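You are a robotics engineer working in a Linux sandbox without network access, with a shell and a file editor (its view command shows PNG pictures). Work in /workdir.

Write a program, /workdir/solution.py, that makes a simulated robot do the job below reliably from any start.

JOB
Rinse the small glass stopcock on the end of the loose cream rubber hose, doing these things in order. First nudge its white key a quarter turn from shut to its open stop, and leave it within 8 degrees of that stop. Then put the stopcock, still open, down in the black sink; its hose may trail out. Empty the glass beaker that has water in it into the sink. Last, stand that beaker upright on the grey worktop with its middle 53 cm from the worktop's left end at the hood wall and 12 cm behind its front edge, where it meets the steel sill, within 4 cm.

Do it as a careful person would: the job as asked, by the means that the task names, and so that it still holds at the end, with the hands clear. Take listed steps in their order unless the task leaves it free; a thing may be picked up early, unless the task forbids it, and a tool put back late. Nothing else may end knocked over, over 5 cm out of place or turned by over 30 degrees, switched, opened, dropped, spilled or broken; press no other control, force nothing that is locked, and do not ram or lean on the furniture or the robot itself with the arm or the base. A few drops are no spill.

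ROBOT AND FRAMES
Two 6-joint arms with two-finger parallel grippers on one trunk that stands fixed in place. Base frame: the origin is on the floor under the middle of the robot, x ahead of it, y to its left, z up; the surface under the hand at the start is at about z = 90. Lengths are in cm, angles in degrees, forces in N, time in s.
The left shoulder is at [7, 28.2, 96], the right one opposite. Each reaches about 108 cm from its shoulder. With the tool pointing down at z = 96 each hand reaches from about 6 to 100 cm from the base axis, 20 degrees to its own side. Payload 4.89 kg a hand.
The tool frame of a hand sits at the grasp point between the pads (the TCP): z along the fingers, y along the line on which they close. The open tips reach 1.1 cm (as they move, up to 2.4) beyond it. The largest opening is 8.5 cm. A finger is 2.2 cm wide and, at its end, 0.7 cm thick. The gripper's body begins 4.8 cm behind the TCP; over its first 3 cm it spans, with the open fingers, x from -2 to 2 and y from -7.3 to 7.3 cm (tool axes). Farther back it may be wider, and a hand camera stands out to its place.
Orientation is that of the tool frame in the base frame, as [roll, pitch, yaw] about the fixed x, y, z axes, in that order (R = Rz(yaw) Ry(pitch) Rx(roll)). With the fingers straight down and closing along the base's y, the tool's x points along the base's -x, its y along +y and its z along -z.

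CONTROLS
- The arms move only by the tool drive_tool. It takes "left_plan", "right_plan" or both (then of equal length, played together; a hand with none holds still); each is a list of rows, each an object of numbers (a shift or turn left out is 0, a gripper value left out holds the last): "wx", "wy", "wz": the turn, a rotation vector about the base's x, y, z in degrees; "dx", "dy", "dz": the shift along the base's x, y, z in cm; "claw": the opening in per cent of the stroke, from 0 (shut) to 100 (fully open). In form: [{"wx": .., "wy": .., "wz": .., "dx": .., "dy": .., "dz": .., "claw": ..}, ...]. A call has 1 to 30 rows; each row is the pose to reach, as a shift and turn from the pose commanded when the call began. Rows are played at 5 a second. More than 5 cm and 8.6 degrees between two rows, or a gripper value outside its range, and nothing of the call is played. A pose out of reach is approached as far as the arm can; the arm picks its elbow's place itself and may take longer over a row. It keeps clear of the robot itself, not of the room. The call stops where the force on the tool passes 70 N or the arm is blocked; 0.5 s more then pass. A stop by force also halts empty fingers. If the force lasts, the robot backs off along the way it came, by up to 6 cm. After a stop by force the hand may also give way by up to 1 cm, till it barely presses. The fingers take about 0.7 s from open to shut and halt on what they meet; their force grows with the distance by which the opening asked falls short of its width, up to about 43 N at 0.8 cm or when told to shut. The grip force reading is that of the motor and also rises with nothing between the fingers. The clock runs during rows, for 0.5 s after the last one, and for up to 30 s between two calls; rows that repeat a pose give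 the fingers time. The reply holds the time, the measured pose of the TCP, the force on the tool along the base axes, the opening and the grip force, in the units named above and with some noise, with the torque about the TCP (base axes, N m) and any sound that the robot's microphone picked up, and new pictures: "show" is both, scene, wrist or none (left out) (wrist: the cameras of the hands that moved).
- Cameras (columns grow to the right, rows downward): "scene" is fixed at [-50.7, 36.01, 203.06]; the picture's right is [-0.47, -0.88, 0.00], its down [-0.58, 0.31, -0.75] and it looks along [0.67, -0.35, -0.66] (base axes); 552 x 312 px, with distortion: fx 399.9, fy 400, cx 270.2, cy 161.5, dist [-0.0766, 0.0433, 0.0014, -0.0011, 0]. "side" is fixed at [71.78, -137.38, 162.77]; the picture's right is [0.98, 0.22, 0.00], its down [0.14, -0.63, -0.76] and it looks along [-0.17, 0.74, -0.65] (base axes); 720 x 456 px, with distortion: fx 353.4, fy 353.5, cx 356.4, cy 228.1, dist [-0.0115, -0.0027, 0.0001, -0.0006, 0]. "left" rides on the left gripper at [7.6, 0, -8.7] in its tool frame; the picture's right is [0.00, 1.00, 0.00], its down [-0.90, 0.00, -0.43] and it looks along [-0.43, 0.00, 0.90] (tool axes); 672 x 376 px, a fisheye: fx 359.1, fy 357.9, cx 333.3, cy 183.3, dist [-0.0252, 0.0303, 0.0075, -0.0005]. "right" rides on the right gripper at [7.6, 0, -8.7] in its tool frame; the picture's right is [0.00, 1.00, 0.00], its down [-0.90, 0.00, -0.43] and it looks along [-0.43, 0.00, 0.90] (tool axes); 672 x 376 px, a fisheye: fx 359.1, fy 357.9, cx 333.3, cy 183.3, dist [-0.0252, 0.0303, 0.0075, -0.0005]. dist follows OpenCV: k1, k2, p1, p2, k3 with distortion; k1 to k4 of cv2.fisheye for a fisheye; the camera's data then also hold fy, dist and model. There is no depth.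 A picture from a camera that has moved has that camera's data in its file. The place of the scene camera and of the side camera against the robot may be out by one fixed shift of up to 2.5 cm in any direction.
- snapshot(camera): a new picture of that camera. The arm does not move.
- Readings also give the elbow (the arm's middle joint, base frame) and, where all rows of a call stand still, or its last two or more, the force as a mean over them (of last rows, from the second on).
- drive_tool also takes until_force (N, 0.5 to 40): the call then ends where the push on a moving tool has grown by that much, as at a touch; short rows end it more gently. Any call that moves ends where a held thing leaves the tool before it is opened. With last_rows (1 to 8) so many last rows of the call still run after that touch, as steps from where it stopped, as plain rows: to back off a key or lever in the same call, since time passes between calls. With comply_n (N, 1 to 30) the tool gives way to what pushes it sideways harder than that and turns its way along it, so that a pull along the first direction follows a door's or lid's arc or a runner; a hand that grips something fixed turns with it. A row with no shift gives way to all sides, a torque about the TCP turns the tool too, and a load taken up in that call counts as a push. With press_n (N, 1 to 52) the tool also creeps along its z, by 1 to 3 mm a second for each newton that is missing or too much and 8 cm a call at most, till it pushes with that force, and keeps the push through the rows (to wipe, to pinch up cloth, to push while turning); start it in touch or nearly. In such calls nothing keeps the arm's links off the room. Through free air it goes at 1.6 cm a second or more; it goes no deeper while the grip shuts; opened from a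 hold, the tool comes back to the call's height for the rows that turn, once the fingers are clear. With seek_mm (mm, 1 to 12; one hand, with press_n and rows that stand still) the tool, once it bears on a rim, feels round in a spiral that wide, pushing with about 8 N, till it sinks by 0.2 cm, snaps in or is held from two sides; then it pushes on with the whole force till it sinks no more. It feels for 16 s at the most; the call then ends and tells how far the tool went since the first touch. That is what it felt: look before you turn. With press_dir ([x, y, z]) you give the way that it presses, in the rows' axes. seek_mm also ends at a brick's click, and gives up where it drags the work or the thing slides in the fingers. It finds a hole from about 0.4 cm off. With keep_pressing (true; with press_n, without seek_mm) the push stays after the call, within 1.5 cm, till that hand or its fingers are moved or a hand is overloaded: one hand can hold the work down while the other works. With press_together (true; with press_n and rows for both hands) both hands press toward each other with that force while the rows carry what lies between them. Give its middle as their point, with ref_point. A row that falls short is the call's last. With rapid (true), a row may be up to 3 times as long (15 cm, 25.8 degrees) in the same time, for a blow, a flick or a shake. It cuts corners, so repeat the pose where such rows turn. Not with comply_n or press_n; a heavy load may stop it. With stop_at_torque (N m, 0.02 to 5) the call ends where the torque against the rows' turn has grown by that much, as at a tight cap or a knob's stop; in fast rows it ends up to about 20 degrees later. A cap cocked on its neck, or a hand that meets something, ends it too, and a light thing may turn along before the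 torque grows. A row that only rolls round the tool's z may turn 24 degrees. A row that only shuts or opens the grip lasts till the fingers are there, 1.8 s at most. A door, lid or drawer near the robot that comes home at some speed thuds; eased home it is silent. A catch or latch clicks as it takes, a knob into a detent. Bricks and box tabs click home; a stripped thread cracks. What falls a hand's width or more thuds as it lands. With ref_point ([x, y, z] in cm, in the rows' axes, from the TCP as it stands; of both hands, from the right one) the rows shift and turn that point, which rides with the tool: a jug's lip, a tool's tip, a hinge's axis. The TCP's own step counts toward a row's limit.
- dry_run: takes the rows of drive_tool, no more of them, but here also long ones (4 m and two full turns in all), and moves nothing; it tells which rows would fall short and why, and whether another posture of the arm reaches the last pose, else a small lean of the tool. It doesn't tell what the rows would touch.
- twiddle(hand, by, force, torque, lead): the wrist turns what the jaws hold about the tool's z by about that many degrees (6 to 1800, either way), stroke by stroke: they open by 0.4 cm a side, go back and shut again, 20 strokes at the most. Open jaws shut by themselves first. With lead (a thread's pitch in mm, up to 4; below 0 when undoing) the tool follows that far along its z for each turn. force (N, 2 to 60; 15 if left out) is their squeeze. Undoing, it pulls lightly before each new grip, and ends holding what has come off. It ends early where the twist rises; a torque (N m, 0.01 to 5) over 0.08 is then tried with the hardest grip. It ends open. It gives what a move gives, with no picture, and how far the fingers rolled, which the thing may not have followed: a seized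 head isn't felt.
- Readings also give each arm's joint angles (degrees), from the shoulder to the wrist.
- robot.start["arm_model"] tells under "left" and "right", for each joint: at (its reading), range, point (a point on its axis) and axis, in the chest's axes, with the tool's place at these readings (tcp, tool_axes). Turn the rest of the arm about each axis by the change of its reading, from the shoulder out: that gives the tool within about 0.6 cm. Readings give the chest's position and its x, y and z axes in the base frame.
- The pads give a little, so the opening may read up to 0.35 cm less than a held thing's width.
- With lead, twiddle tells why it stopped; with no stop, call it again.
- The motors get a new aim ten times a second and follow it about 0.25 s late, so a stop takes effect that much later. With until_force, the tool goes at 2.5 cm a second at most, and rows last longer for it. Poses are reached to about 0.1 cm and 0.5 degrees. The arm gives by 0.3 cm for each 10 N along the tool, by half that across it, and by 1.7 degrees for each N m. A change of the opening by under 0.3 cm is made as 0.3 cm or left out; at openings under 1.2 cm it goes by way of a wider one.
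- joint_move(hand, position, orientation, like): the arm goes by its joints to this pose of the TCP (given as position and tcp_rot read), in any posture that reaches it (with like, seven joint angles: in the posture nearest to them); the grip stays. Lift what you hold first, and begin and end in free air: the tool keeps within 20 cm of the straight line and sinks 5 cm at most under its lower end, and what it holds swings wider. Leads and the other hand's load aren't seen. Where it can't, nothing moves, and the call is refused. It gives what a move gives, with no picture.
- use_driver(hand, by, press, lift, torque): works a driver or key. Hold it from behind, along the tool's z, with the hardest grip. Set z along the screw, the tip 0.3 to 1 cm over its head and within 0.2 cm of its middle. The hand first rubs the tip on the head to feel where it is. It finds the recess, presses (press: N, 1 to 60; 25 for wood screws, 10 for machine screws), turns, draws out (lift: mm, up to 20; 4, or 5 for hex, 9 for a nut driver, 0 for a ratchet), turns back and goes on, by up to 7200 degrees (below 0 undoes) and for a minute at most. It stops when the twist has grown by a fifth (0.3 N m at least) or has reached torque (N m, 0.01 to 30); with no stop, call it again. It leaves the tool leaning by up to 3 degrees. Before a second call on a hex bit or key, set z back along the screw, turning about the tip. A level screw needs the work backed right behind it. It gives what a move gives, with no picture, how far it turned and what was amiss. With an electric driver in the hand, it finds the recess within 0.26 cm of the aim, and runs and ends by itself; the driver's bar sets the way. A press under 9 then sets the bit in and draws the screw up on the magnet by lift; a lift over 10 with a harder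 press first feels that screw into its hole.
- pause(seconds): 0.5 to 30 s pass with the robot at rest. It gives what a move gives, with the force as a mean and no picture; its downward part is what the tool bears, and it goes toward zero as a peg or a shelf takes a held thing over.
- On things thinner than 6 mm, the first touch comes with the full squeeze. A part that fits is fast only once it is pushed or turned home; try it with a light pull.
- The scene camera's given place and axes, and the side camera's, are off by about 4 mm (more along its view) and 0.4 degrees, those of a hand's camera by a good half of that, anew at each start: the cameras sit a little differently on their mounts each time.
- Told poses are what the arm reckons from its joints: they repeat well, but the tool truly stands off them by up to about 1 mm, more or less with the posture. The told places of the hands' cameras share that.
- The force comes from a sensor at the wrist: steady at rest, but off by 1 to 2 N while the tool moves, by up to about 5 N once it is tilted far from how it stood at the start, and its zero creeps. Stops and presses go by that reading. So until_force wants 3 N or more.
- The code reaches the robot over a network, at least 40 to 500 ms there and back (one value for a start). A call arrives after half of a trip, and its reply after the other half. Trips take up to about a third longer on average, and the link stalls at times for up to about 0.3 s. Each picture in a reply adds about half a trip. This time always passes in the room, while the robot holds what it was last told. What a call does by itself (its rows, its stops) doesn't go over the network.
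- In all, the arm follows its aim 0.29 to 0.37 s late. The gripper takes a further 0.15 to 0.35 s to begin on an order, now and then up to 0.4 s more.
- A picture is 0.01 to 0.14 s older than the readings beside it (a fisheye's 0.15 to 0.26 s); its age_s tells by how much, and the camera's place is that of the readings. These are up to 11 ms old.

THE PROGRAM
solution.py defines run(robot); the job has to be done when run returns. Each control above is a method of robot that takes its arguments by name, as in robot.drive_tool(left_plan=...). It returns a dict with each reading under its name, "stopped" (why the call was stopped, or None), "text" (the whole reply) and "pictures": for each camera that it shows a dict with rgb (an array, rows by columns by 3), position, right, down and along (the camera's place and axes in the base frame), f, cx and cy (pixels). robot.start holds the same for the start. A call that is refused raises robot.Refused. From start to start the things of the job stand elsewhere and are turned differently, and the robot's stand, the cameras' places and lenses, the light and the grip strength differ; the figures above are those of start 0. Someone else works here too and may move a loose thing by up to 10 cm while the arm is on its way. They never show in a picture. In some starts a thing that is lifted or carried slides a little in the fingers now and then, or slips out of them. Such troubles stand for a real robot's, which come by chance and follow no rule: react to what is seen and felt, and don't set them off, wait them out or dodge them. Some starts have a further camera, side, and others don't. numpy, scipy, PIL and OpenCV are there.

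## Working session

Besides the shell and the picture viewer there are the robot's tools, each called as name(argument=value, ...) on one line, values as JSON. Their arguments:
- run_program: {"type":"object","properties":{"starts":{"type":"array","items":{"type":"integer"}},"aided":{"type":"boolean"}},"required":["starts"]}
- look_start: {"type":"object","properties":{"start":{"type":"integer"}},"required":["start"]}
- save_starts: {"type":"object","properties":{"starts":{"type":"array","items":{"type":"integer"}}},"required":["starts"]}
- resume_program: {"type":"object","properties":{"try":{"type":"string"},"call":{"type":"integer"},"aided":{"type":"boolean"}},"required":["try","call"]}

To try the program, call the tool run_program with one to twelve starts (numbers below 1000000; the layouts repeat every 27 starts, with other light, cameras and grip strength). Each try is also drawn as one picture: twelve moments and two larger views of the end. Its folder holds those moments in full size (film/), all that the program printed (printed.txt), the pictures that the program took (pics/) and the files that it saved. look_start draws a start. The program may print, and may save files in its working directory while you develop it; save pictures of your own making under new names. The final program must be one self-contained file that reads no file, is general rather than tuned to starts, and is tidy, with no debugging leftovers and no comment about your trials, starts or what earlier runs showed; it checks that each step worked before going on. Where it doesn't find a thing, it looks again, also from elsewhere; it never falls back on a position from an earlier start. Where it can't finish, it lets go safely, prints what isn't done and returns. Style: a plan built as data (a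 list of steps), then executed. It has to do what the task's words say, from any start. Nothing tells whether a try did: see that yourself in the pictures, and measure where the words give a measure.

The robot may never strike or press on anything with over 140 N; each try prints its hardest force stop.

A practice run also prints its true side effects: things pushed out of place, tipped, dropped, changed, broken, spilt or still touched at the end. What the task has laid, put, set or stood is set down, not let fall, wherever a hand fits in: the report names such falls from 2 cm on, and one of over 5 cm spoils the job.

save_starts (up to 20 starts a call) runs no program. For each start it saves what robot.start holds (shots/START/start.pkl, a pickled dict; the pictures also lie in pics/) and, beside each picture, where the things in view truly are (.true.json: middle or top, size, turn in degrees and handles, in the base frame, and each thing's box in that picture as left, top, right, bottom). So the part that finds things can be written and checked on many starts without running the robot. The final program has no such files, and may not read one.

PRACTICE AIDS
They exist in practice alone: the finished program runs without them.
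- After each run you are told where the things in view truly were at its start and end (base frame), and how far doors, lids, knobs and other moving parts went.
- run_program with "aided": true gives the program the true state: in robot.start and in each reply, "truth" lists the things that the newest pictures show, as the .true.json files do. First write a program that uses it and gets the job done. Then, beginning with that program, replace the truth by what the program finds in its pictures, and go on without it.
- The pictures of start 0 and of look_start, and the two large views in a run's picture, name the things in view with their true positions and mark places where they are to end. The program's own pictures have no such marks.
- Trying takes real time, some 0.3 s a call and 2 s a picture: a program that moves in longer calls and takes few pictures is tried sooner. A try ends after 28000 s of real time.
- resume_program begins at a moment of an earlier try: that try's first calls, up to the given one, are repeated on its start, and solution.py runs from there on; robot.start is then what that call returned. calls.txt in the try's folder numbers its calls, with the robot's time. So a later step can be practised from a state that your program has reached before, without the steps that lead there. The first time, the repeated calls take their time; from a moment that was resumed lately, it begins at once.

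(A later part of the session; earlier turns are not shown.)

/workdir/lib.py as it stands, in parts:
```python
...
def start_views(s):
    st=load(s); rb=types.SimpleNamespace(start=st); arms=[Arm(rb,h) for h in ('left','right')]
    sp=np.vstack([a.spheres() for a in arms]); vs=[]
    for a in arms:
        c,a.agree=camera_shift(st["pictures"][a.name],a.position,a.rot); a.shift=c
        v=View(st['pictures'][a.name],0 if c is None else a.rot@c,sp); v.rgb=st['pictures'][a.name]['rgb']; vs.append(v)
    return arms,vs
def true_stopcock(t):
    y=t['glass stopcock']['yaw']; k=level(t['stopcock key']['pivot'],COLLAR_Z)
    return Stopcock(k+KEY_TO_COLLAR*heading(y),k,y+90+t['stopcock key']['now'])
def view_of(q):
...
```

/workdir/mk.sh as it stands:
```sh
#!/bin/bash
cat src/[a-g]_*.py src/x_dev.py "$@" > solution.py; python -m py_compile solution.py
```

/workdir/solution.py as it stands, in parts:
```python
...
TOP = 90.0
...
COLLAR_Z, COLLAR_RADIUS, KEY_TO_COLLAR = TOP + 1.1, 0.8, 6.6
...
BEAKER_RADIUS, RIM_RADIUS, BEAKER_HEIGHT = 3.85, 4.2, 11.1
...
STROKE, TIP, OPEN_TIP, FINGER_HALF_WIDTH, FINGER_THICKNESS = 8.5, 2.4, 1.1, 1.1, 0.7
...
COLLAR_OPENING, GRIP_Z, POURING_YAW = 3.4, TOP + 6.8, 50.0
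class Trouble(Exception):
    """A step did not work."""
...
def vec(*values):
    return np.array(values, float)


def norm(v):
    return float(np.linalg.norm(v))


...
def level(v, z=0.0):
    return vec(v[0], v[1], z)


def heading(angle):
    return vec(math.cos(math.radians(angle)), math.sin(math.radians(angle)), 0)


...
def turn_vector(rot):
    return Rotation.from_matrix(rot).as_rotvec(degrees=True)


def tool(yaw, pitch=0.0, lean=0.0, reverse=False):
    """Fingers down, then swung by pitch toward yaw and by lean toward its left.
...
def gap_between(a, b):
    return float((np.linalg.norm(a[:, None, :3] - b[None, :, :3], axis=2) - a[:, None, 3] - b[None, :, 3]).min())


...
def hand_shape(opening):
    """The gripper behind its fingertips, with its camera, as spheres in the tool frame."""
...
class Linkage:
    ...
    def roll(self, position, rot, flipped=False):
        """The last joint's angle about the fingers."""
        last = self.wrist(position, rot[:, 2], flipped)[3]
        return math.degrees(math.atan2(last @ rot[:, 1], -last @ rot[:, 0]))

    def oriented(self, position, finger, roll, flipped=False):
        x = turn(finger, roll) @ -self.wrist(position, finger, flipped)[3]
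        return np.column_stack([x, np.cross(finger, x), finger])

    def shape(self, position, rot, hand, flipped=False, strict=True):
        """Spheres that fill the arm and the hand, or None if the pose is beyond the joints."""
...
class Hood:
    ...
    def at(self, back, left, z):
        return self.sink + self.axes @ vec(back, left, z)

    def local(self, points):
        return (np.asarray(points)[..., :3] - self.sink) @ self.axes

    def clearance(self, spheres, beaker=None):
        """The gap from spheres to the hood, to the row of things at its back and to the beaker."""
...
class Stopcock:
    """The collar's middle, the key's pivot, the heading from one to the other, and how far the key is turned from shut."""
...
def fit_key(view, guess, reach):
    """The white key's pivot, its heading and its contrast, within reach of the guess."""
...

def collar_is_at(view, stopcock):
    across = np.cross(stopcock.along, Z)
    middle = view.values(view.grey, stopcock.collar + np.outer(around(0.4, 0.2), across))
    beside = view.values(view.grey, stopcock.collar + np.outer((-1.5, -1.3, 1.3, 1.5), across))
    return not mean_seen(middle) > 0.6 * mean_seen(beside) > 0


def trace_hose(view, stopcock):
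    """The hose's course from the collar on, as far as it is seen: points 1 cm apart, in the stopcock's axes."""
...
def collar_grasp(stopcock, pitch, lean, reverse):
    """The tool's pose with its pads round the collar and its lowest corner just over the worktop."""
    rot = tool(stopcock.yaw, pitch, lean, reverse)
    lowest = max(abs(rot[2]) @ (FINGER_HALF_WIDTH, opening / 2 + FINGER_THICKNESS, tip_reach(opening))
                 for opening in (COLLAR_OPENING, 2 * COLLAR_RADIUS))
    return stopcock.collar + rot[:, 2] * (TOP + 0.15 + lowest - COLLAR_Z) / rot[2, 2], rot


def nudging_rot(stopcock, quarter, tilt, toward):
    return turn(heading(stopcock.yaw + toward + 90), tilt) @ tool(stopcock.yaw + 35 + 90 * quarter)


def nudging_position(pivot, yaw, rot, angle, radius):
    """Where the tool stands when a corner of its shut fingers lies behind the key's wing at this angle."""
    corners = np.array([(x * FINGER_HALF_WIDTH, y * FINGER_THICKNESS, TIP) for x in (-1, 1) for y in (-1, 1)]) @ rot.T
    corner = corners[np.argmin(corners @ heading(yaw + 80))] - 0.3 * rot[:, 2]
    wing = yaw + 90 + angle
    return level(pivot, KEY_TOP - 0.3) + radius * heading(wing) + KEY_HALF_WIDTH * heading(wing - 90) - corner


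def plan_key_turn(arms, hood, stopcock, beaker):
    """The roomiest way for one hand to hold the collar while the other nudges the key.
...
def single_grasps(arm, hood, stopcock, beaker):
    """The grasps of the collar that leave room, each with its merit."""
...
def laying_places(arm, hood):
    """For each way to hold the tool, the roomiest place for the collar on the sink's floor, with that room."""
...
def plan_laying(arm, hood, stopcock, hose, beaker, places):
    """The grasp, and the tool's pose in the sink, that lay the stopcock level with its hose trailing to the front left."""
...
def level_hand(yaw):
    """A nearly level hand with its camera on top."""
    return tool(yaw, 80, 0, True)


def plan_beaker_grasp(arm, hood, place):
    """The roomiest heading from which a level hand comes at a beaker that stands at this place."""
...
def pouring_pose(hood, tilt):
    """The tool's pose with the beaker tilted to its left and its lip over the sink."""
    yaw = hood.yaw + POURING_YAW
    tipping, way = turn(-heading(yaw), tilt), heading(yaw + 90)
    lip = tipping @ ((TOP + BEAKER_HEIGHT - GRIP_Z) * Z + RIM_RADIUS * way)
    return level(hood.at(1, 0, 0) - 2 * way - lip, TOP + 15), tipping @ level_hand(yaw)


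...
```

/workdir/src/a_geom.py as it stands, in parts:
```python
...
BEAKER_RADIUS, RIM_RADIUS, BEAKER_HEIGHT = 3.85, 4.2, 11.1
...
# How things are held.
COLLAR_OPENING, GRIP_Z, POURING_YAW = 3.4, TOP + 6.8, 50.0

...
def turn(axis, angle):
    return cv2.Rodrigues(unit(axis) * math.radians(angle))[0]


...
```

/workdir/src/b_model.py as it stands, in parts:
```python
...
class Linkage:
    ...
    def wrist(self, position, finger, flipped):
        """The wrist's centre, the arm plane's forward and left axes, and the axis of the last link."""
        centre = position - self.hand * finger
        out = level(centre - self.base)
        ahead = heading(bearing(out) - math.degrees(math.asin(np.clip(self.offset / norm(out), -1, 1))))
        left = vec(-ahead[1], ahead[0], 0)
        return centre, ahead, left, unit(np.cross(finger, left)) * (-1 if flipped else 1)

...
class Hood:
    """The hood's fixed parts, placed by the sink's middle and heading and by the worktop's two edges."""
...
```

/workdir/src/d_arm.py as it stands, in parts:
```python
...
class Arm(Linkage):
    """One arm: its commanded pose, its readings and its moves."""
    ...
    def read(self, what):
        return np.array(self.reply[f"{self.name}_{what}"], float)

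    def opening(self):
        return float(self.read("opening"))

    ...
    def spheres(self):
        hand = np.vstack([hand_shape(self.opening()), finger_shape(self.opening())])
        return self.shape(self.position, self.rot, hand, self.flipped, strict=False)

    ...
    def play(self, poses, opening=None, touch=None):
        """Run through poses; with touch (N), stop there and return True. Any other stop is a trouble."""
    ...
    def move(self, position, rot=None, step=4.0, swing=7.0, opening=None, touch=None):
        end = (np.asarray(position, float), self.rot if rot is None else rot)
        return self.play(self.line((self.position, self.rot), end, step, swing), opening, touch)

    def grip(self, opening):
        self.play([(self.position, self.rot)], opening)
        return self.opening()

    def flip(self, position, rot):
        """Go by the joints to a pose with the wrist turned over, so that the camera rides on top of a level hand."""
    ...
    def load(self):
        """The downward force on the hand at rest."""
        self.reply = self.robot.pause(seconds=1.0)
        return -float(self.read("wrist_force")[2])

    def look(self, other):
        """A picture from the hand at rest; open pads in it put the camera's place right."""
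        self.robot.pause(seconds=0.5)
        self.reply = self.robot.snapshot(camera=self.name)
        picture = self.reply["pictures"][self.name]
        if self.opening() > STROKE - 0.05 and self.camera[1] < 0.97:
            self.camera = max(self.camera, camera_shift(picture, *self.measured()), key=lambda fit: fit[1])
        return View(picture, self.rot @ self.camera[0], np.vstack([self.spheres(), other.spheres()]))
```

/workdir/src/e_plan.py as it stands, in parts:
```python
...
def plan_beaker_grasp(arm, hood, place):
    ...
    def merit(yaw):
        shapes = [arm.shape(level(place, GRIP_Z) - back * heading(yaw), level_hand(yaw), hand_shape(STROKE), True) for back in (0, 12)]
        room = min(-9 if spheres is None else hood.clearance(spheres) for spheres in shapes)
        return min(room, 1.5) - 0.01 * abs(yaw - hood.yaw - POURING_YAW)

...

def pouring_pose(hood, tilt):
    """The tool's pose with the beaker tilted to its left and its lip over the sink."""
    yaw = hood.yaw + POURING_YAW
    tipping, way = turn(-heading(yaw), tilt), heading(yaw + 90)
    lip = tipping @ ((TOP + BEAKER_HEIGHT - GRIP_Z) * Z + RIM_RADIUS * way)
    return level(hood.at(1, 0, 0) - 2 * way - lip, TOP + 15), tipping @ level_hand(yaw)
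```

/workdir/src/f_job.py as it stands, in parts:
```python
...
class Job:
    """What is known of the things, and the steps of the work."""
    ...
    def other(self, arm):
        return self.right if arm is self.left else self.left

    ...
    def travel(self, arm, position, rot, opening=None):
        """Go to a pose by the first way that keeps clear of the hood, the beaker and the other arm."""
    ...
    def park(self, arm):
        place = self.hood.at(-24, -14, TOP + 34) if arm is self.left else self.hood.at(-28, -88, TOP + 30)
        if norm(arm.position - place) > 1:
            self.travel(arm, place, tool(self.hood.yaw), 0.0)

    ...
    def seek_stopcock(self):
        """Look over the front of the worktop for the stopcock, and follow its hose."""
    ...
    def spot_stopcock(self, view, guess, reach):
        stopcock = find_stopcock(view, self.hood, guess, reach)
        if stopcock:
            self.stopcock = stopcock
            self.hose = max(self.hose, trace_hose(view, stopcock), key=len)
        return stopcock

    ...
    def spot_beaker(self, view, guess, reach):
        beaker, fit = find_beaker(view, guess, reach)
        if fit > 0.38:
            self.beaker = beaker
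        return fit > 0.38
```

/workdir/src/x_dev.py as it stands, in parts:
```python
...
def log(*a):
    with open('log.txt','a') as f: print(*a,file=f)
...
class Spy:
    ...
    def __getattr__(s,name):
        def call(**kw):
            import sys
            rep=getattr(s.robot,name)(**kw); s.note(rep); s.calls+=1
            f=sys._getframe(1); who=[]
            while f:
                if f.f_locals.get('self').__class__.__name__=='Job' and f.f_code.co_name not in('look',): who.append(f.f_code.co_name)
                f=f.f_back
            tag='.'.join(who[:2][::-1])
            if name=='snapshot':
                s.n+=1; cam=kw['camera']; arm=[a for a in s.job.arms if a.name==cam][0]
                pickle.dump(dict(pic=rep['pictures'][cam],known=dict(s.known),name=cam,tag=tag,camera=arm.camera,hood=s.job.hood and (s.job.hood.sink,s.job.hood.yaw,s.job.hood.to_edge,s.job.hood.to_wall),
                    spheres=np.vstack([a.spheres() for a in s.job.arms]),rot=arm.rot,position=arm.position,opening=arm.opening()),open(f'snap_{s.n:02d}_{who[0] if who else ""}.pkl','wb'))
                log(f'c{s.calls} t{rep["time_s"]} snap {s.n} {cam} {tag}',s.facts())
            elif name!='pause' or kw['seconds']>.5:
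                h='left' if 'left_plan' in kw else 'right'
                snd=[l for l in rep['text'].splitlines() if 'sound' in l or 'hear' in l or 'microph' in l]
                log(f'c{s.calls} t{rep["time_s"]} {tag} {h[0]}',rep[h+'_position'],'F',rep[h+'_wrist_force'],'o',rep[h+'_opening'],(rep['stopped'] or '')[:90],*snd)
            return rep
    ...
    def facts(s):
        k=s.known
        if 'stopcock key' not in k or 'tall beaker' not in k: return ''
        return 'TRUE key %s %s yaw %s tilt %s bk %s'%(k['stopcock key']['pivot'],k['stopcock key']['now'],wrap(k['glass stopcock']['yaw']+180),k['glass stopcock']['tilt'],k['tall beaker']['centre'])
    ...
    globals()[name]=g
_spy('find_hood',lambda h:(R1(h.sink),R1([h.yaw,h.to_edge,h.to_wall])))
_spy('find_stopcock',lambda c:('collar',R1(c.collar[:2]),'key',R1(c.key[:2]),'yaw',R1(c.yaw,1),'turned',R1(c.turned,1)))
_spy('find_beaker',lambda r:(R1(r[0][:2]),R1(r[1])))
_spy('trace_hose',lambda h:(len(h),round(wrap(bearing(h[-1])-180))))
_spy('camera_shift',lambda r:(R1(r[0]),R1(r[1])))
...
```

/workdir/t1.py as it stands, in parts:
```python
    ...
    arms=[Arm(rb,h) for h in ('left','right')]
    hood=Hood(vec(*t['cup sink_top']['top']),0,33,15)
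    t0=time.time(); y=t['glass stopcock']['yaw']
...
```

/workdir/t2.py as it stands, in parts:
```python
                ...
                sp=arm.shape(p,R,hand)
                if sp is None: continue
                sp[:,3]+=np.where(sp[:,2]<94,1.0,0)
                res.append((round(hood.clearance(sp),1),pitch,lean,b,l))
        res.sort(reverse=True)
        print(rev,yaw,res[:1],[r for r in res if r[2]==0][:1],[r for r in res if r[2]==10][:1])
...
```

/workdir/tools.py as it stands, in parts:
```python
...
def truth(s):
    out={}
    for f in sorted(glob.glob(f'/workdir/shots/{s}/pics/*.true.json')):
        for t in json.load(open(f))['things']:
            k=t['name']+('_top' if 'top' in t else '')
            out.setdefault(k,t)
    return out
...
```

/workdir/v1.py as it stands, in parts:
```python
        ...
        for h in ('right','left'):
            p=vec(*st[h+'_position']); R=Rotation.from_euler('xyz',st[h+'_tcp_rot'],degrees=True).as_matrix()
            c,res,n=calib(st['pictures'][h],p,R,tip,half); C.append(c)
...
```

```bash
cd /workdir; rm -rf runs/008_*; python - <<'E'
s=open('src/d_arm.py').read()
s=s.replace('''        self.robot.pause(seconds=0.5)
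        self.reply = self.robot.snapshot(camera=self.name)
        picture = self.reply["pictures"][self.name]
''','''        self.reply = self.robot.pause(seconds=0.5)
        picture = self.robot.snapshot(camera=self.name)["pictures"][self.name]
''')
open('src/d_arm.py','w').write(s)
s=open('src/x_dev.py').read()
s=s.replace('''log(f'c{s.calls} t{rep["time_s"]} snap''','''log(f'c{s.calls} snap''')
open('src/x_dev.py','w').write(s)
E
cat >> src/f_job.py <<'E'
    def close_look(self, arm, rot):
        """Look straight down at the stopcock; returns whether it and the beaker still stand where they were."""
        stopcock, beaker = self.stopcock, self.beaker
        middle = (stopcock.collar + stopcock.key) / 2
        position = level(middle, TOP + 17) - 2 * level(rot[:, 0])
        upright = arm.oriented(position, -Z, arm.roll(position, rot))
        self.travel(arm, position, upright, STROKE)
        view = self.look(arm)
        if not self.spot_stopcock(view, middle, 14):
            self.seek_stopcock()
            return False
        if not self.spot_beaker(self.look(self.other(arm)), beaker, 11):
            self.spot_beaker(view, beaker, 11)
        return norm(self.stopcock.key - stopcock.key) < 1.5 and norm(self.beaker - beaker) < 1.5

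    # ------------------------------------------------------------ the stopcock

    def grasp_collar(self, arm, grasp):
        position, rot = collar_grasp(self.stopcock, *grasp)
        self.travel(arm, position + 5 * Z, rot, COLLAR_OPENING)
        if not collar_is_at(self.look(arm), self.stopcock):
            raise Trouble("the stopcock has moved")
        if arm.move(position, step=1.0, touch=7) and arm.position[2] > position[2] + 0.3:
            raise Trouble("the hand met something on its way to the collar")
        arm.grip(0.0)
        self.check_collar(arm)

    @staticmethod
    def check_collar(arm):
        if not 2 * COLLAR_RADIUS - 0.35 < arm.opening() < 2 * COLLAR_RADIUS + 0.3:
            raise Trouble("the fingers do not hold the collar")

    @staticmethod
    def release_collar(arm):
        arm.grip(COLLAR_OPENING)
        arm.move(arm.position + 7 * Z, step=2.0)

    def make_room(self):
        """Shift the stopcock a little, to where both hands can get at it."""
        stopcock, shifts = self.stopcock, [reach * heading(yaw) for reach in (5, 9) for yaw in range(135, 316, 45)]
        shifts = [shift for shift in shifts
                  if self.hood.local([stopcock.key + shift, stopcock.collar + shift])[:, 0].min() > 3 - self.hood.to_edge]

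        def merit(shift):
            moved = Stopcock(stopcock.collar + shift, stopcock.key + shift, stopcock.yaw + 90)
            return min(plan_key_turn(self.arms, self.hood, moved, self.beaker)[0], 2) - 0.05 * norm(shift)

        if not shifts:
            raise Trouble("there is no room to work on the key")
        shift, arm = max(shifts, key=merit), self.left
        grasps = single_grasps(arm, self.hood, stopcock, self.beaker)
        grasp = max(grasps, key=grasps.get)
        self.park(self.right)
        if self.close_look(arm, collar_grasp(stopcock, *grasp)[1]):
            self.grasp_collar(arm, grasp)
            arm.move(arm.position + shift + 0.5 * Z, step=1.0)
            arm.move(arm.position - 0.5 * Z, step=0.25, touch=5)
            self.stopcock = Stopcock(stopcock.collar + shift, stopcock.key + shift, stopcock.yaw + 90 + stopcock.turned)
            self.release_collar(arm)

    def open_key(self):
        """One hand holds the collar down while the other nudges the key round to its stop."""
        for _ in range(5):
            room, holder, grasp, nudger, stance = plan_key_turn(self.arms, self.hood, self.stopcock, self.beaker)
            if room < 0.8:
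                self.make_room()
                continue
            self.park(nudger)
            if self.close_look(holder, collar_grasp(self.stopcock, *grasp)[1]):
                break
        else:
            raise Trouble("the stopcock cannot be got at")
        self.grasp_collar(holder, grasp)
        rot = nudging_rot(self.stopcock, *stance)
        for radius in (1.0, 0.85, 0.7, None):
            self.view_key(nudger, rot)
            if self.stopcock.turned > 86 or radius is None:
                break
            self.nudge(nudger, rot, radius)
        self.park(nudger)
        self.release_collar(holder)
        if self.stopcock.turned < 84:
            raise Trouble("the key is not at its stop")

    def view_key(self, arm, rot):
        stopcock = self.stopcock
        self.travel(arm, nudging_position(stopcock.key, stopcock.yaw, rot, 0, 0.7) + 5 * Z - 1.5 * level(rot[:, 0]), rot, 0.0)
        key, key_heading, contrast = fit_key(self.look(arm), stopcock.key, 1.0)
        if contrast < 0.08:
            raise Trouble("the key is not in sight")
        self.stopcock = Stopcock(stopcock.collar, key, key_heading)

    def nudge(self, arm, rot, radius):
        """Come down behind the key's wing, sweep it round and ease it against its stop."""
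        stopcock = self.stopcock

        def behind(angle):
            return nudging_position(stopcock.key, stopcock.yaw, rot, angle, 0.7 + (radius - 0.7) * (max(angle, 0) / 90) ** 2)

        first = min(max(stopcock.turned, 0), 70)
        entry = behind(first) + 0.6 * heading(stopcock.yaw + first)
        arm.move(entry + 2 * Z, step=2.0)
        if arm.move(entry, step=0.5, touch=5):
            raise Trouble("the finger came down on something")
        if not arm.play([(behind(angle), rot) for angle in np.linspace(first - 6, 90, 13)], touch=6):
            arm.move(arm.position + 0.4 * heading(stopcock.yaw - 90), step=0.06, touch=4.5)
        arm.move(arm.position + 0.6 * heading(stopcock.yaw + 90))
        arm.move(arm.position + 3 * Z)

    def lay_stopcock(self):
        """Lift the stopcock with its hose clear of the worktop, and put it down on the sink's floor."""
        arm, hood = self.left, self.hood
        self.places = self.places or laying_places(arm, hood)
        self.park(self.right)
        for _ in range(4):
            grasp, position, rot = plan_laying(arm, hood, self.stopcock, self.hose, self.beaker, self.places)
            if self.close_look(arm, collar_grasp(self.stopcock, *grasp)[1]):
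                break
        else:
            raise Trouble("the stopcock cannot be got at")
        if self.stopcock.turned < 82:
            raise Trouble("the key is not at its stop")
        self.grasp_collar(arm, grasp)
        height = next((z for z in range(46, 20, -2) if arm.shape(level(arm.position, TOP + z), arm.rot, hand_shape(0)) is not None), 20)
        front = hood.at(-30, -42, TOP + 46)
        way = [(arm.position + 4 * Z, arm.rot, 1.0), (level(arm.position, TOP + height), arm.rot, 2.5), (front, arm.rot, 3.0),
               (front, rot, 3.0), (hood.at(-30, -3, TOP + 44), rot, 3.0), (hood.at(-22, -1, TOP + 28), rot, 3.0),
               (level(position, TOP + 10) - 7 * hood.axes[:, 0], rot, 3.0), (level(position, TOP + 2) - 2 * hood.axes[:, 0], rot, 3.0)]
        for place, orientation, step in way:
            arm.move(place, orientation, step, swing=6)
            self.check_collar(arm)
        if not (arm.move(position + 3 * Z, step=2.0, touch=8) or arm.move(position - 1.5 * Z, step=0.3, touch=4)):
            raise Trouble("the stopcock did not meet the sink's floor")
        if arm.position[2] > position[2] + 4:
            raise Trouble("the hand met something in the sink")
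        arm.grip(COLLAR_OPENING)
        arm.move(arm.position + 2 * Z, step=1.0)
        for place, _, _ in way[:-3:-1]:
            arm.move(place, step=2.5)
            self.look(arm)
        self.travel(arm, hood.at(-12, -3, TOP + 20), tool(hood.yaw), STROKE)
        self.look(arm)

    # ------------------------------------------------------------ the beaker

    def take_beaker(self):
        """Come at the beaker with a level hand, looking again on the way, and lift it."""
        arm = self.right
        self.park(self.left)
        self.spot_beaker(self.look(self.left), self.beaker, 12)
        if not arm.flipped:
            self.park(arm)
            arm.flip(self.hood.at(-18, -68, TOP + 28), level_hand(self.hood.yaw + 10))
        for _ in range(4):
            yaw = plan_beaker_grasp(arm, self.hood, self.beaker)
            for back, up, reach in ((15, 9, 12), (10, 1, 12), (6.5, 0, 3)):
                beaker = self.beaker
                self.travel(arm, level(beaker, GRIP_Z + up) - back * heading(yaw), level_hand(yaw), STROKE)
                if not self.spot_beaker(self.look(arm), beaker, reach):
                    raise Trouble("the beaker is not where it was")
                if norm(self.beaker - beaker) > 2:
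                    break
            else:
                break
        else:
            raise Trouble("the beaker cannot be got at")
        position = level(self.beaker, GRIP_Z)
        arm.move(position - 6 * heading(yaw))
        if arm.move(position, step=0.5, touch=5) and norm(arm.position - position) > 0.6:
            raise Trouble("the fingers met the beaker")
        arm.grip(0.0)
        self.check_beaker()
        self.beaker_in_hand = True
        arm.move(arm.position + 1.5 * Z, step=0.5)
        arm.move(level(arm.position, TOP + 15), step=1.5)
        self.check_beaker()

    def check_beaker(self):
        if abs(self.right.opening() - 2 * BEAKER_RADIUS - 0.25) > 0.35:
            self.beaker_in_hand = False
            raise Trouble("the fingers do not hold the beaker")

    def empty_beaker(self):
        """Tip the beaker over the sink until it is lighter by its water."""
        arm = self.right
        self.take_beaker()
        arm.move(*pouring_pose(self.hood, 0), step=2.0, swing=4)
        full = arm.load()
        self.look(arm)
        arm.play([pouring_pose(self.hood, tilt) for tilt in (*range(4, 40, 4), *range(40, 100, 2), *range(100, 128, 3))])
        arm.load()
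        arm.load()
        arm.play([pouring_pose(self.hood, tilt) for tilt in range(125, -1, -5)])
        self.check_beaker()
        if full - arm.load() < 0.3:
            raise Trouble("no water came out")

    def put_beaker_down(self, place):
        arm = self.right
        yaw = plan_beaker_grasp(arm, self.hood, place)
        arm.move(level(place, TOP + 15), level_hand(yaw), step=2.0, swing=4)
        self.check_beaker()
        self.look(arm)
        if not arm.move(level(place, GRIP_Z - 1.5), step=0.3, touch=4):
            raise Trouble("the beaker did not meet the worktop")
        arm.grip(STROKE)
        self.beaker, self.beaker_in_hand = level(place, TOP), False
        arm.move(arm.position - 9 * heading(yaw), step=1.0)
        arm.move(arm.position - 4 * heading(yaw) + 9 * Z)

    def stand_beaker(self):
        """Stand the beaker at its place and see that it is there."""
        if not self.beaker_in_hand:
            self.take_beaker()
        self.put_beaker_down(self.hood.goal)
        if not self.spot_beaker(self.look(self.right), self.hood.goal, 8) or norm(self.beaker - self.hood.goal) > 2:
            raise Trouble("the beaker does not stand at its place")
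        self.right.move(self.right.position + 12 * Z)


E
cat > src/g_run.py <<'E'
PLAN = [
    ("find the sink, the stopcock and the beaker", Job.survey),
    ("nudge the key to its open stop", Job.open_key),
    ("put the stopcock down in the sink", Job.lay_stopcock),
    ("empty the beaker into the sink", Job.empty_beaker),
    ("stand the beaker at its place", Job.stand_beaker),
]


def run(robot):
    job = Job(robot)
    for index, (name, step) in enumerate(PLAN):
        try:
            step(job)
        except (Trouble, robot.Refused) as trouble:
            print(f"Could not {name}: {trouble}.")
            return
    print("Done.")
E
cat > mock.py <<'E'
"""kinematic stand-in: catches typos and unreachable/colliding paths. usage: mock.py [layouts]"""
import sys,os,copy
from lib import *
src=open('/workdir/solution.py').read()
def trial(s,verbose=False):
    G={'__name__':'m'}; exec(compile(src,'solution.py','exec'),G); st=load(s); t=truth(s); T=true_stopcock(t)
    hood=G['Hood'](vec(*t['cup sink_top']['top']),0,33,15); W=dict(key=T.key,collar=T.collar,turned=0,bk=level(t['tall beaker']['centre'],90),load=3.9,held=None); worst={}
    class Rb:
        class Refused(Exception): pass
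        start=st
        def __init__(r): r.s=dict(st); r.s.pop('pictures'); r.arms={h:Arm(r,h) for h in('left','right')}; r.t=0
        def rep(r,stopped=None):
            for h,a in r.arms.items(): r.s[h+'_position']=a.position.round(2).tolist(); r.s[h+'_tcp_rot']=Rotation.from_matrix(a.rot).as_euler('xyz',degrees=True).tolist(); a.reply=r.s
            r.s['right_wrist_force']=[0,0,-W['load']]
            return dict(r.s,stopped=stopped,text='',time_s=round(r.t,1))
        def pause(r,seconds): r.t+=seconds; return r.rep()
        def snapshot(r,camera): return dict(pictures=st['pictures'],text='')
        def joint_move(r,hand,position,orientation,like):
            a=r.arms[hand]; a.position=vec(*position); a.rot=Rotation.from_euler('xyz',orientation,degrees=True).as_matrix(); a.flipped=True; r.s[hand+'_joint angles']=like; return r.rep()
        def drive_tool(r,until_force=None,**kw):
            (k,rows),=kw.items(); h=k[:-5]; a=r.arms[h]; p0,R0=a.position,a.rot; assert 1<=len(rows)<=30; stop=None; r.t+=.7
            f=sys._getframe(1); who=[]
            while f:
                if f.f_locals.get('self').__class__.__name__=='Job': who.append(f.f_code.co_name)
                f=f.f_back
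            for w in rows:
                p=p0+vec(w['dx'],w['dy'],w['dz']); R=Rotation.from_rotvec([w['wx'],w['wy'],w['wz']],degrees=True).as_matrix()@R0
                assert norm(p-a.position)<5 and norm(turn_vector(R@a.rot.T))<8.6,(who,norm(p-a.position),norm(turn_vector(R@a.rot.T)))
                r.t+=max(.2,norm(p-a.position)/2.5 if until_force else 0)
                if W['held']=='sc' and h=='left' and len(who): W['collar']=W['collar']+p-a.position; W['key']=W['key']+p-a.position
                if W['held']=='bk' and h=='right': W['bk']=level(p,90)
                a.position,a.rot=p,R
                if 'claw' in w:
                    o=w['claw']*.085
                    if o<1 and norm(p-W['collar'])<3: o=1.65; W['held']='sc'
                    elif o<1 and norm(p-level(W['bk'],96.8))<2: o=7.97; W['held']='bk'
                    elif r.s[h+'_opening'] in(1.65,7.97): W['held']=None
                    r.s[h+'_opening']=o
                if W['held']=='bk' and R[2,0]<0: W['load']=1.8
                if who[:1]==['nudge']: W['turned']=90
                sp=a.shape(p,R,hand_shape(r.s[h+'_opening']),a.flipped); tag='.'.join(who[:2][::-1])
                c=-9 if sp is None else min(hood.clearance(sp,None if W['held']=='bk' or h=='right' and a.flipped else W['bk']),gap_between(sp,r.arms['left' if h=='right' else 'right'].spheres()))
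                worst[tag]=min(worst.get(tag,9),round(c,1))
                if until_force==4 and(W['held']=='sc' and W['collar'][2]<76.8 or W['held']=='bk' and p[2]<96.8): stop='force'; break
            return r.rep(stop)
    G['find_hood']=lambda v:hood; G['camera_shift']=lambda *a:(np.zeros(3),1)
    G['find_stopcock']=lambda *a,**k:G['Stopcock'](W['collar'],W['key'],T.yaw+90+W['turned'])
    G['fit_key']=lambda *a:(W['key'],T.yaw+90+W['turned'],.3); G['collar_is_at']=lambda *a:True
    G['find_beaker']=lambda *a,**k:(W['bk'],.9); hose=trace_hose(start_views(s)[1][1],T); G['trace_hose']=lambda *a:hose
    if os.path.exists('/workdir/mock_more.py'): exec(open('/workdir/mock_more.py').read(),dict(globals(),**locals()))
    rb=Rb(); t0=time.time(); G['run'](rb); print(s,'t',round(rb.t),'cpu',round(time.time()-t0),{k:v for k,v in worst.items() if v<1})
os.makedirs('/tmp/mock',exist_ok=True); os.chdir('/tmp/mock')
for s in (map(int,sys.argv[1:]) if sys.argv[1:] else range(27)): trial(s)
E
./mk.sh
python mock.py 0 1 5 19 2>&1 | tail -20
```

```text
Done.
0 t 196 cpu 9 {'lay_stopcock.travel': 0.7, 'empty_beaker': -9, 'stand_beaker.put_beaker_down': -9}
Done.
1 t 172 cpu 4 {'park.travel': 0.1, 'lay_stopcock': -9, 'lay_stopcock.travel': -0.4, 'empty_beaker': -9, 'stand_beaker.put_beaker_down': -9}
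Could not nudge the key to its open stop: the key is not at its stop.
5 t 79 cpu 2 {'park.travel': -9, 'view_key.travel': -9, 'open_key.nudge': -9}
Done.
19 t 192 cpu 4 {'park.travel': 0.1, 'lay_stopcock': -9, 'lay_stopcock.travel': -0.5, 'empty_beaker': -9, 'stand_beaker.put_beaker_down': -9}
```

```bash
cd /workdir; python - <<'E'
s=open('mock.py').read()
s=s.replace("W['held']=='sc' and h=='left' and len(who)","W['held']=='sc' and h==W['by']").replace("o=1.65; W['held']='sc'","o=1.65; W['held']='sc'; W['by']=h")
s=s.replace("                worst[tag]=","""                if sp is None:
                    ce,ah,le,la=a.wrist(p,R[:,2],a.flipped); sp_=norm(ce-a.link*la-a.offset*le-a.base)
                    tag+=' span' if not 22<sp_<a.upper+a.fore-1.5 else ' sing' if abs(R[:,2]@le)>=.94 else ' roll'; W.setdefault('why',{})[tag]=(p.round().tolist(),round(sp_),round(float(R[:,2]@le),2),round(a.roll(p,R,a.flipped)))
                worst[tag]=""").replace("{k:v for k,v in worst.items() if v<1})","{k:v for k,v in worst.items() if -9<v<1},W.get('why',''))")
open('mock.py','w').write(s)
E
python mock.py 0 1 5 2>&1 | tail -20; python - <<'E'
from lib import *
st=load(0); print({k:v for k,v in st['arm_model']['left'].items() if k in('at','range')}); a=start_views(0)[0][0]; print(a.upper,a.fore,a.hand,a.link,a.offset,a.base)
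E
```

```text
Done.
0 t 196 cpu 9 {'lay_stopcock.travel': 0.7, 'empty_beaker': -0.6} {'empty_beaker span': ([74.0, 34.0, 105.0], 82, 0.21, -2), 'stand_beaker.put_beaker_down span': ([73.0, 33.0, 105.0], 81, 0.21, -2)}
Done.
1 t 172 cpu 4 {'park.travel': 0.1, 'lay_stopcock.travel': -0.4, 'empty_beaker': -0.6} {'lay_stopcock span': ([43.0, -6.0, 136.0], 81, 0.34, -1), 'empty_beaker span': ([79.0, 29.0, 105.0], 82, 0.29, -3), 'stand_beaker.put_beaker_down span': ([78.0, 28.0, 105.0], 81, 0.3, -3)}
Done.
5 t 181 cpu 4 {'lay_stopcock.travel': 0.7, 'empty_beaker': -0.6} {'lay_stopcock span': ([38.0, -1.0, 136.0], 80, 0.29, 122), 'empty_beaker span': ([74.0, 34.0, 105.0], 82, 0.21, -2), 'stand_beaker.put_beaker_down span': ([73.0, 33.0, 105.0], 81, 0.21, -2)}
{'at': [-4.28, -11.14, 0.0, 84.87, 73.75, 90.0, -4.3], 'range': [[-170.0, 170.0], [-95.0, 112.0], [0.0, 0.0], [2.0, 164.0], [-66.0, 273.0], [-170.0, 170.0], [-175.0, 175.0]]}
42.49911323696912 39.193946121232806 24.20399199999999 10.00415294215357 -13.398695999999997 [ 6.02 42.01 96.01]
```

```bash
cd /workdir; python - <<'E'
from lib import *
a=start_views(0)[0][1]; print(a.base)
def pose(hood,tilt,yaw,b,l,z=15,pitch=80):
    tipping, way = turn(-heading(yaw), tilt), heading(yaw + 90)
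    lip = tipping @ ((TOP + BEAKER_HEIGHT - GRIP_Z) * Z + RIM_RADIUS * way)
    return level(hood.at(b,l,0) - lip, TOP + z), tipping @ tool(yaw,pitch,0,True)
for sink in ((68,38),(73,43)):
  hood=Hood(vec(*sink,0),0,33,15)
  for yaw in (30,40,50,60,70):
    o=[]
    for b,l in ((2,-1),(0,-2),(-3,-3),(-5,-4),(-7,-5)):
        S=[]
        for t in (0,30,60,90,125):
            p,R=pose(hood,t,yaw,b,l); ce,ah,le,la=a.wrist(p,R[:,2],True); S.append(norm(ce-a.link*la-a.offset*le-a.base))
        o.append((round(max(S),1),round(S[-2],1)))
    print(sink,yaw,o,round(R[:,2]@le,2),round(a.roll(p,R,True)),(ce-a.link*la)[2].round())
E
```

```text
[  6.02 -41.99  96.01]
(68, 38) 30 [(82.0, 80.9), (80.0, 79.0), (77.6, 76.7), (75.7, 74.8), (73.9, 73.0)] -0.51 -128 113.0
(68, 38) 40 [(81.3, 79.5), (79.4, 77.6), (76.8, 75.1), (74.9, 73.2), (73.0, 71.3)] -0.3 -126 113.0
(68, 38) 50 [(81.8, 79.0), (79.7, 77.0), (77.1, 74.4), (75.1, 72.4), (73.1, 70.5)] -0.07 -125 113.0
(68, 38) 60 [(83.2, 79.4), (81.1, 77.3), (78.4, 74.7), (76.3, 72.6), (74.3, 70.6)] 0.16 -124 113.0
(68, 38) 70 [(85.5, 80.7), (83.4, 78.6), (80.6, 75.8), (78.5, 73.8), (76.5, 71.7)] 0.39 -122 113.0
(73, 43) 30 [(88.8, 87.8), (86.8, 85.9), (84.4, 83.4), (82.5, 81.6), (80.6, 79.7)] -0.5 -128 113.0
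(73, 43) 40 [(88.2, 86.4), (86.2, 84.4), (83.7, 81.9), (81.7, 80.0), (79.8, 78.1)] -0.29 -126 113.0
(73, 43) 50 [(88.6, 85.9), (86.6, 83.9), (84.0, 81.3), (81.9, 79.3), (80.0, 77.4)] -0.07 -125 113.0
(73, 43) 60 [(90.1, 86.3), (88.0, 84.3), (85.2, 81.6), (83.2, 79.6), (81.2, 77.6)] 0.16 -124 113.0
(73, 43) 70 [(92.4, 87.6), (90.3, 85.6), (87.5, 82.8), (85.4, 80.7), (83.3, 78.7)] 0.38 -122 113.0
```

```bash
cd /workdir; python - <<'E'
s=open('src/e_plan.py').read()
s=s[:s.index('def pouring_pose')]+'''def pouring_pose(hood, spot, tilt):
    """The tool's pose with the hand quite level, the beaker rolled to its left and its lip over the spot."""
    yaw = hood.yaw + POURING_YAW
    rot = turn(-heading(yaw), tilt) @ tool(yaw, 90, 0, True)
    lip = rot @ level_hand(0).T @ vec(0, RIM_RADIUS, TOP + BEAKER_HEIGHT - GRIP_Z)
    return level(spot - lip, TOP + 15), rot


def plan_pouring(arm, hood):
    """The spot nearest to the sink's middle that the arm can pour into."""
    for share in np.linspace(0, 1, 8):
        spot = hood.at(-7 * share, -2 - 3 * share, TOP)
        if all(arm.shape(*pouring_pose(hood, spot, tilt), hand_shape(STROKE), True) is not None for tilt in range(0, 126, 25)):
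            return spot
    raise Trouble("the sink is out of reach")


'''
s=s.replace("abs(yaw - hood.yaw - POURING_YAW)","abs(yaw - hood.yaw - 50)")
open('src/e_plan.py','w').write(s)
s=open('src/a_geom.py').read().replace("TOP + 6.8, 50.0","TOP + 6.8, 35.0"); open('src/a_geom.py','w').write(s)
s=open('src/f_job.py').read()
s=s.replace("        self.take_beaker()\n        arm.move(*pouring_pose(self.hood, 0)","        spot = plan_pouring(arm, self.hood)\n        self.take_beaker()\n        arm.move(*pouring_pose(self.hood, 0)").replace("pouring_pose(self.hood, ","pouring_pose(self.hood, spot, ")
s=s.replace("front = hood.at(-30, -42, TOP + 46)","front = hood.at(-31, -38, TOP + 44)").replace("hood.at(-12, -3, TOP + 20)","hood.at(-14, -7, TOP + 22)")
open('src/f_job.py','w').write(s)
E
./mk.sh; (python mock.py 0 1 2 3 4 5 6 7 8 9 10 11 12 13 > /tmp/m1 2>&1 & python mock.py 14 15 16 17 18 19 20 21 22 23 24 25 26 >/tmp/m2 2>&1; wait); cat /tmp/m1 /tmp/m2 | grep -v '^Done' | cut -c1-260
```

```text
solution.py:1090: UserWarning: Gimbal lock detected. Setting third angle to zero since it is not possible to uniquely determine all angles.
  rep=getattr(s.robot,name)(**kw); s.note(rep); s.calls+=1
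solution.py:1090: UserWarning: Gimbal lock detected. Setting third angle to zero since it is not possible to uniquely determine all angles.
  rep=getattr(s.robot,name)(**kw); s.note(rep); s.calls+=1
solution.py:1090: UserWarning: Gimbal lock detected. Setting third angle to zero since it is not possible to uniquely determine all angles.
  rep=getattr(s.robot,name)(**kw); s.note(rep); s.calls+=1
solution.py:1090: UserWarning: Gimbal lock detected. Setting third angle to zero since it is not possible to uniquely determine all angles.
  rep=getattr(s.robot,name)(**kw); s.note(rep); s.calls+=1
solution.py:1090: UserWarning: Gimbal lock detected. Setting third angle to zero since it is not possible to uniquely determine all angles.
  rep=getattr(s.robot,name)(**kw); s.note(rep); s.calls+=1
solution.py:1090: UserWarning: Gimbal lock detected. Setting third angle to zero since it is not possible to uniquely determine all angles.
  rep=getattr(s.robot,name)(**kw); s.note(rep); s.calls+=1
solution.py:1090: UserWarning: Gimbal lock detected. Setting third angle to zero since it is not possible to uniquely determine all angles.
  rep=getattr(s.robot,name)(**kw); s.note(rep); s.calls+=1
solution.py:1090: UserWarning: Gimbal lock detected. Setting third angle to zero since it is not possible to uniquely determine all angles.
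  rep=getattr(s.robot,name)(**kw); s.note(rep); s.calls+=1
solution.py:1090: UserWarning: Gimbal lock detected. Setting third angle to zero since it is not possible to uniquely determine all angles.
  rep=getattr(s.robot,name)(**kw); s.note(rep); s.calls+=1
solution.py:1090: UserWarning: Gimbal lock detected. Setting third angle to zero since it is not possible to uniquely determine all angles.
  rep=getattr(s.robot,name)(**kw); s.note(rep); s.calls+=1
solution.py:1090: UserWarning: Gimbal lock detected. Setting third angle to zero since it is not possible to uniquely determine all angles.
  rep=getattr(s.robot,name)(**kw); s.note(rep); s.calls+=1
solution.py:1090: UserWarning: Gimbal lock detected. Setting third angle to zero since it is not possible to uniquely determine all angles.
  rep=getattr(s.robot,name)(**kw); s.note(rep); s.calls+=1
solution.py:1090: UserWarning: Gimbal lock detected. Setting third angle to zero since it is not possible to uniquely determine all angles.
  rep=getattr(s.robot,name)(**kw); s.note(rep); s.calls+=1
solution.py:1090: UserWarning: Gimbal lock detected. Setting third angle to zero since it is not possible to uniquely determine all angles.
  rep=getattr(s.robot,name)(**kw); s.note(rep); s.calls+=1
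0 t 195 cpu 10 {} 
1 t 171 cpu 4 {} 
2 t 185 cpu 4 {} 
3 t 189 cpu 4 {} {'empty_beaker span': ([73.0, 35.0, 105.0], 80, -0.15, -127)}
4 t 176 cpu 4 {} 
5 t 180 cpu 4 {} 
6 t 182 cpu 4 {} {'lay_stopcock span': ([50.0, -23.0, 111.0], 81, -0.12, 47)}
7 t 183 cpu 4 {} 
8 t 167 cpu 4 {} {'lay_stopcock span': ([42.0, -5.0, 134.0], 81, 0.45, 116)}
9 t 164 cpu 4 {} 
10 t 182 cpu 4 {} 
11 t 165 cpu 4 {} 
12 t 165 cpu 3 {} 
13 t 166 cpu 4 {} {'empty_beaker span': ([73.0, 35.0, 105.0], 80, -0.15, -127)}
solution.py:1090: UserWarning: Gimbal lock detected. Setting third angle to zero since it is not possible to uniquely determine all angles.
  rep=getattr(s.robot,name)(**kw); s.note(rep); s.calls+=1
solution.py:1090: UserWarning: Gimbal lock detected. Setting third angle to zero since it is not possible to uniquely determine all angles.
  rep=getattr(s.robot,name)(**kw); s.note(rep); s.calls+=1
solution.py:1090: UserWarning: Gimbal lock detected. Setting third angle to zero since it is not possible to uniquely determine all angles.
  rep=getattr(s.robot,name)(**kw); s.note(rep); s.calls+=1
solution.py:1090: UserWarning: Gimbal lock detected. Setting third angle to zero since it is not possible to uniquely determine all angles.
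  rep=getattr(s.robot,name)(**kw); s.note(rep); s.calls+=1
solution.py:1090: UserWarning: Gimbal lock detected. Setting third angle to zero since it is not possible to uniquely determine all angles.
  rep=getattr(s.robot,name)(**kw); s.note(rep); s.calls+=1
solution.py:1090: UserWarning: Gimbal lock detected. Setting third angle to zero since it is not possible to uniquely determine all angles.
  rep=getattr(s.robot,name)(**kw); s.note(rep); s.calls+=1
solution.py:1090: UserWarning: Gimbal lock detected. Setting third angle to zero since it is not possible to uniquely determine all angles.
  rep=getattr(s.robot,name)(**kw); s.note(rep); s.calls+=1
solution.py:1090: UserWarning: Gimbal lock detected. Setting third angle to zero since it is not possible to uniquely determine all angles.
  rep=getattr(s.robot,name)(**kw); s.note(rep); s.calls+=1
solution.py:1090: UserWarning: Gimbal lock detected. Setting third angle to zero since it is not possible to uniquely determine all angles.
  rep=getattr(s.robot,name)(**kw); s.note(rep); s.calls+=1
solution.py:1090: UserWarning: Gimbal lock detected. Setting third angle to zero since it is not possible to uniquely determine all angles.
  rep=getattr(s.robot,name)(**kw); s.note(rep); s.calls+=1
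solution.py:1090: UserWarning: Gimbal lock detected. Setting third angle to zero since it is not possible to uniquely determine all angles.
  rep=getattr(s.robot,name)(**kw); s.note(rep); s.calls+=1
solution.py:1090: UserWarning: Gimbal lock detected. Setting third angle to zero since it is not possible to uniquely determine all angles.
  rep=getattr(s.robot,name)(**kw); s.note(rep); s.calls+=1
solution.py:1090: UserWarning: Gimbal lock detected. Setting third angle to zero since it is not possible to uniquely determine all angles.
  rep=getattr(s.robot,name)(**kw); s.note(rep); s.calls+=1
14 t 168 cpu 4 {} 
15 t 172 cpu 4 {} {'lay_stopcock span': ([55.0, -19.0, 114.0], 80, -0.15, -151)}
16 t 168 cpu 3 {} 
17 t 185 cpu 4 {} 
18 t 167 cpu 4 {} 
19 t 192 cpu 4 {} {'lay_stopcock span': ([42.0, -2.0, 134.0], 80, 0.3, 119), 'lay_stopcock roll': ([48.0, 31.0, 125.0], 60, 0.34, -172)}
20 t 197 cpu 4 {} 
21 t 186 cpu 4 {} {'empty_beaker span': ([73.0, 35.0, 105.0], 80, -0.15, -127)}
22 t 184 cpu 4 {} {'lay_stopcock span': ([42.0, -2.0, 134.0], 80, 0.3, 119), 'lay_stopcock roll': ([48.0, 31.0, 125.0], 60, 0.34, -172)}
23 t 181 cpu 4 {} 
24 t 183 cpu 4 {} {'lay_stopcock span': ([42.0, -2.0, 134.0], 80, 0.3, 119), 'lay_stopcock roll': ([48.0, 31.0, 125.0], 60, 0.34, -172)}
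25 t 175 cpu 4 {} 
26 t 176 cpu 4 {} 
```

```bash
cd /workdir; python - <<'E'
s=open('src/e_plan.py').read()
s=s.replace("tool(yaw, 90, 0, True)","tool(yaw, 88, 0, True)").replace("with the hand quite level","with the hand level")
open('src/e_plan.py','w').write(s)
s=open('src/f_job.py').read()
a=s.index("        height = next((z"); b=s.index("        if not (arm.move(position + 3 * Z")
s=s[:a]+'''        height = next((z for z in range(44, 16, -2) if arm.shape(level(arm.position, TOP + z + 2), arm.rot, hand_shape(0)) is not None), 16)
        front, roll = hood.at(-31, -36, TOP + 43), arm.roll(position, rot)
        mouth = [level(position, TOP + 10) - 7 * hood.axes[:, 0], level(position, TOP + 2) - 2 * hood.axes[:, 0]]
        way = [(arm.position + 4 * Z, arm.rot, 1.0), (level(arm.position, TOP + height), arm.rot, 2.5),
               (front, arm.oriented(front, arm.rot[:, 2], arm.roll(arm.position, arm.rot)), 3.0)]
        way += [(place, arm.oriented(place, rot[:, 2], roll), 3.0)
                for place in (front, hood.at(-30, -5, TOP + 43), hood.at(-22, -2, TOP + 28), *mouth)]
        for place, orientation, step in way:
            arm.move(place, orientation, step, swing=6)
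            self.check_collar(arm)
'''+s[b:].replace("arm.move(position + 3 * Z, step=2.0, touch=8)","arm.move(position + 3 * Z, rot, step=2.0, touch=8)").replace('''        for place, _, _ in way[:-3:-1]:
            arm.move(place, step=2.5)''','''        for place in mouth[::-1]:
            arm.move(place, arm.oriented(place, rot[:, 2], roll), step=2.5)''')
open('src/f_job.py','w').write(s)
E
./mk.sh; python mock.py 6 19 3 2>&1 | cut -c1-250
```

```text
Done.
6 t 174 cpu 4 {} 
Done.
19 t 170 cpu 3 {} {'lay_stopcock span': ([42.0, -3.0, 133.0], 80, 0.3, -166)}
Done.
3 t 176 cpu 4 {} 
```

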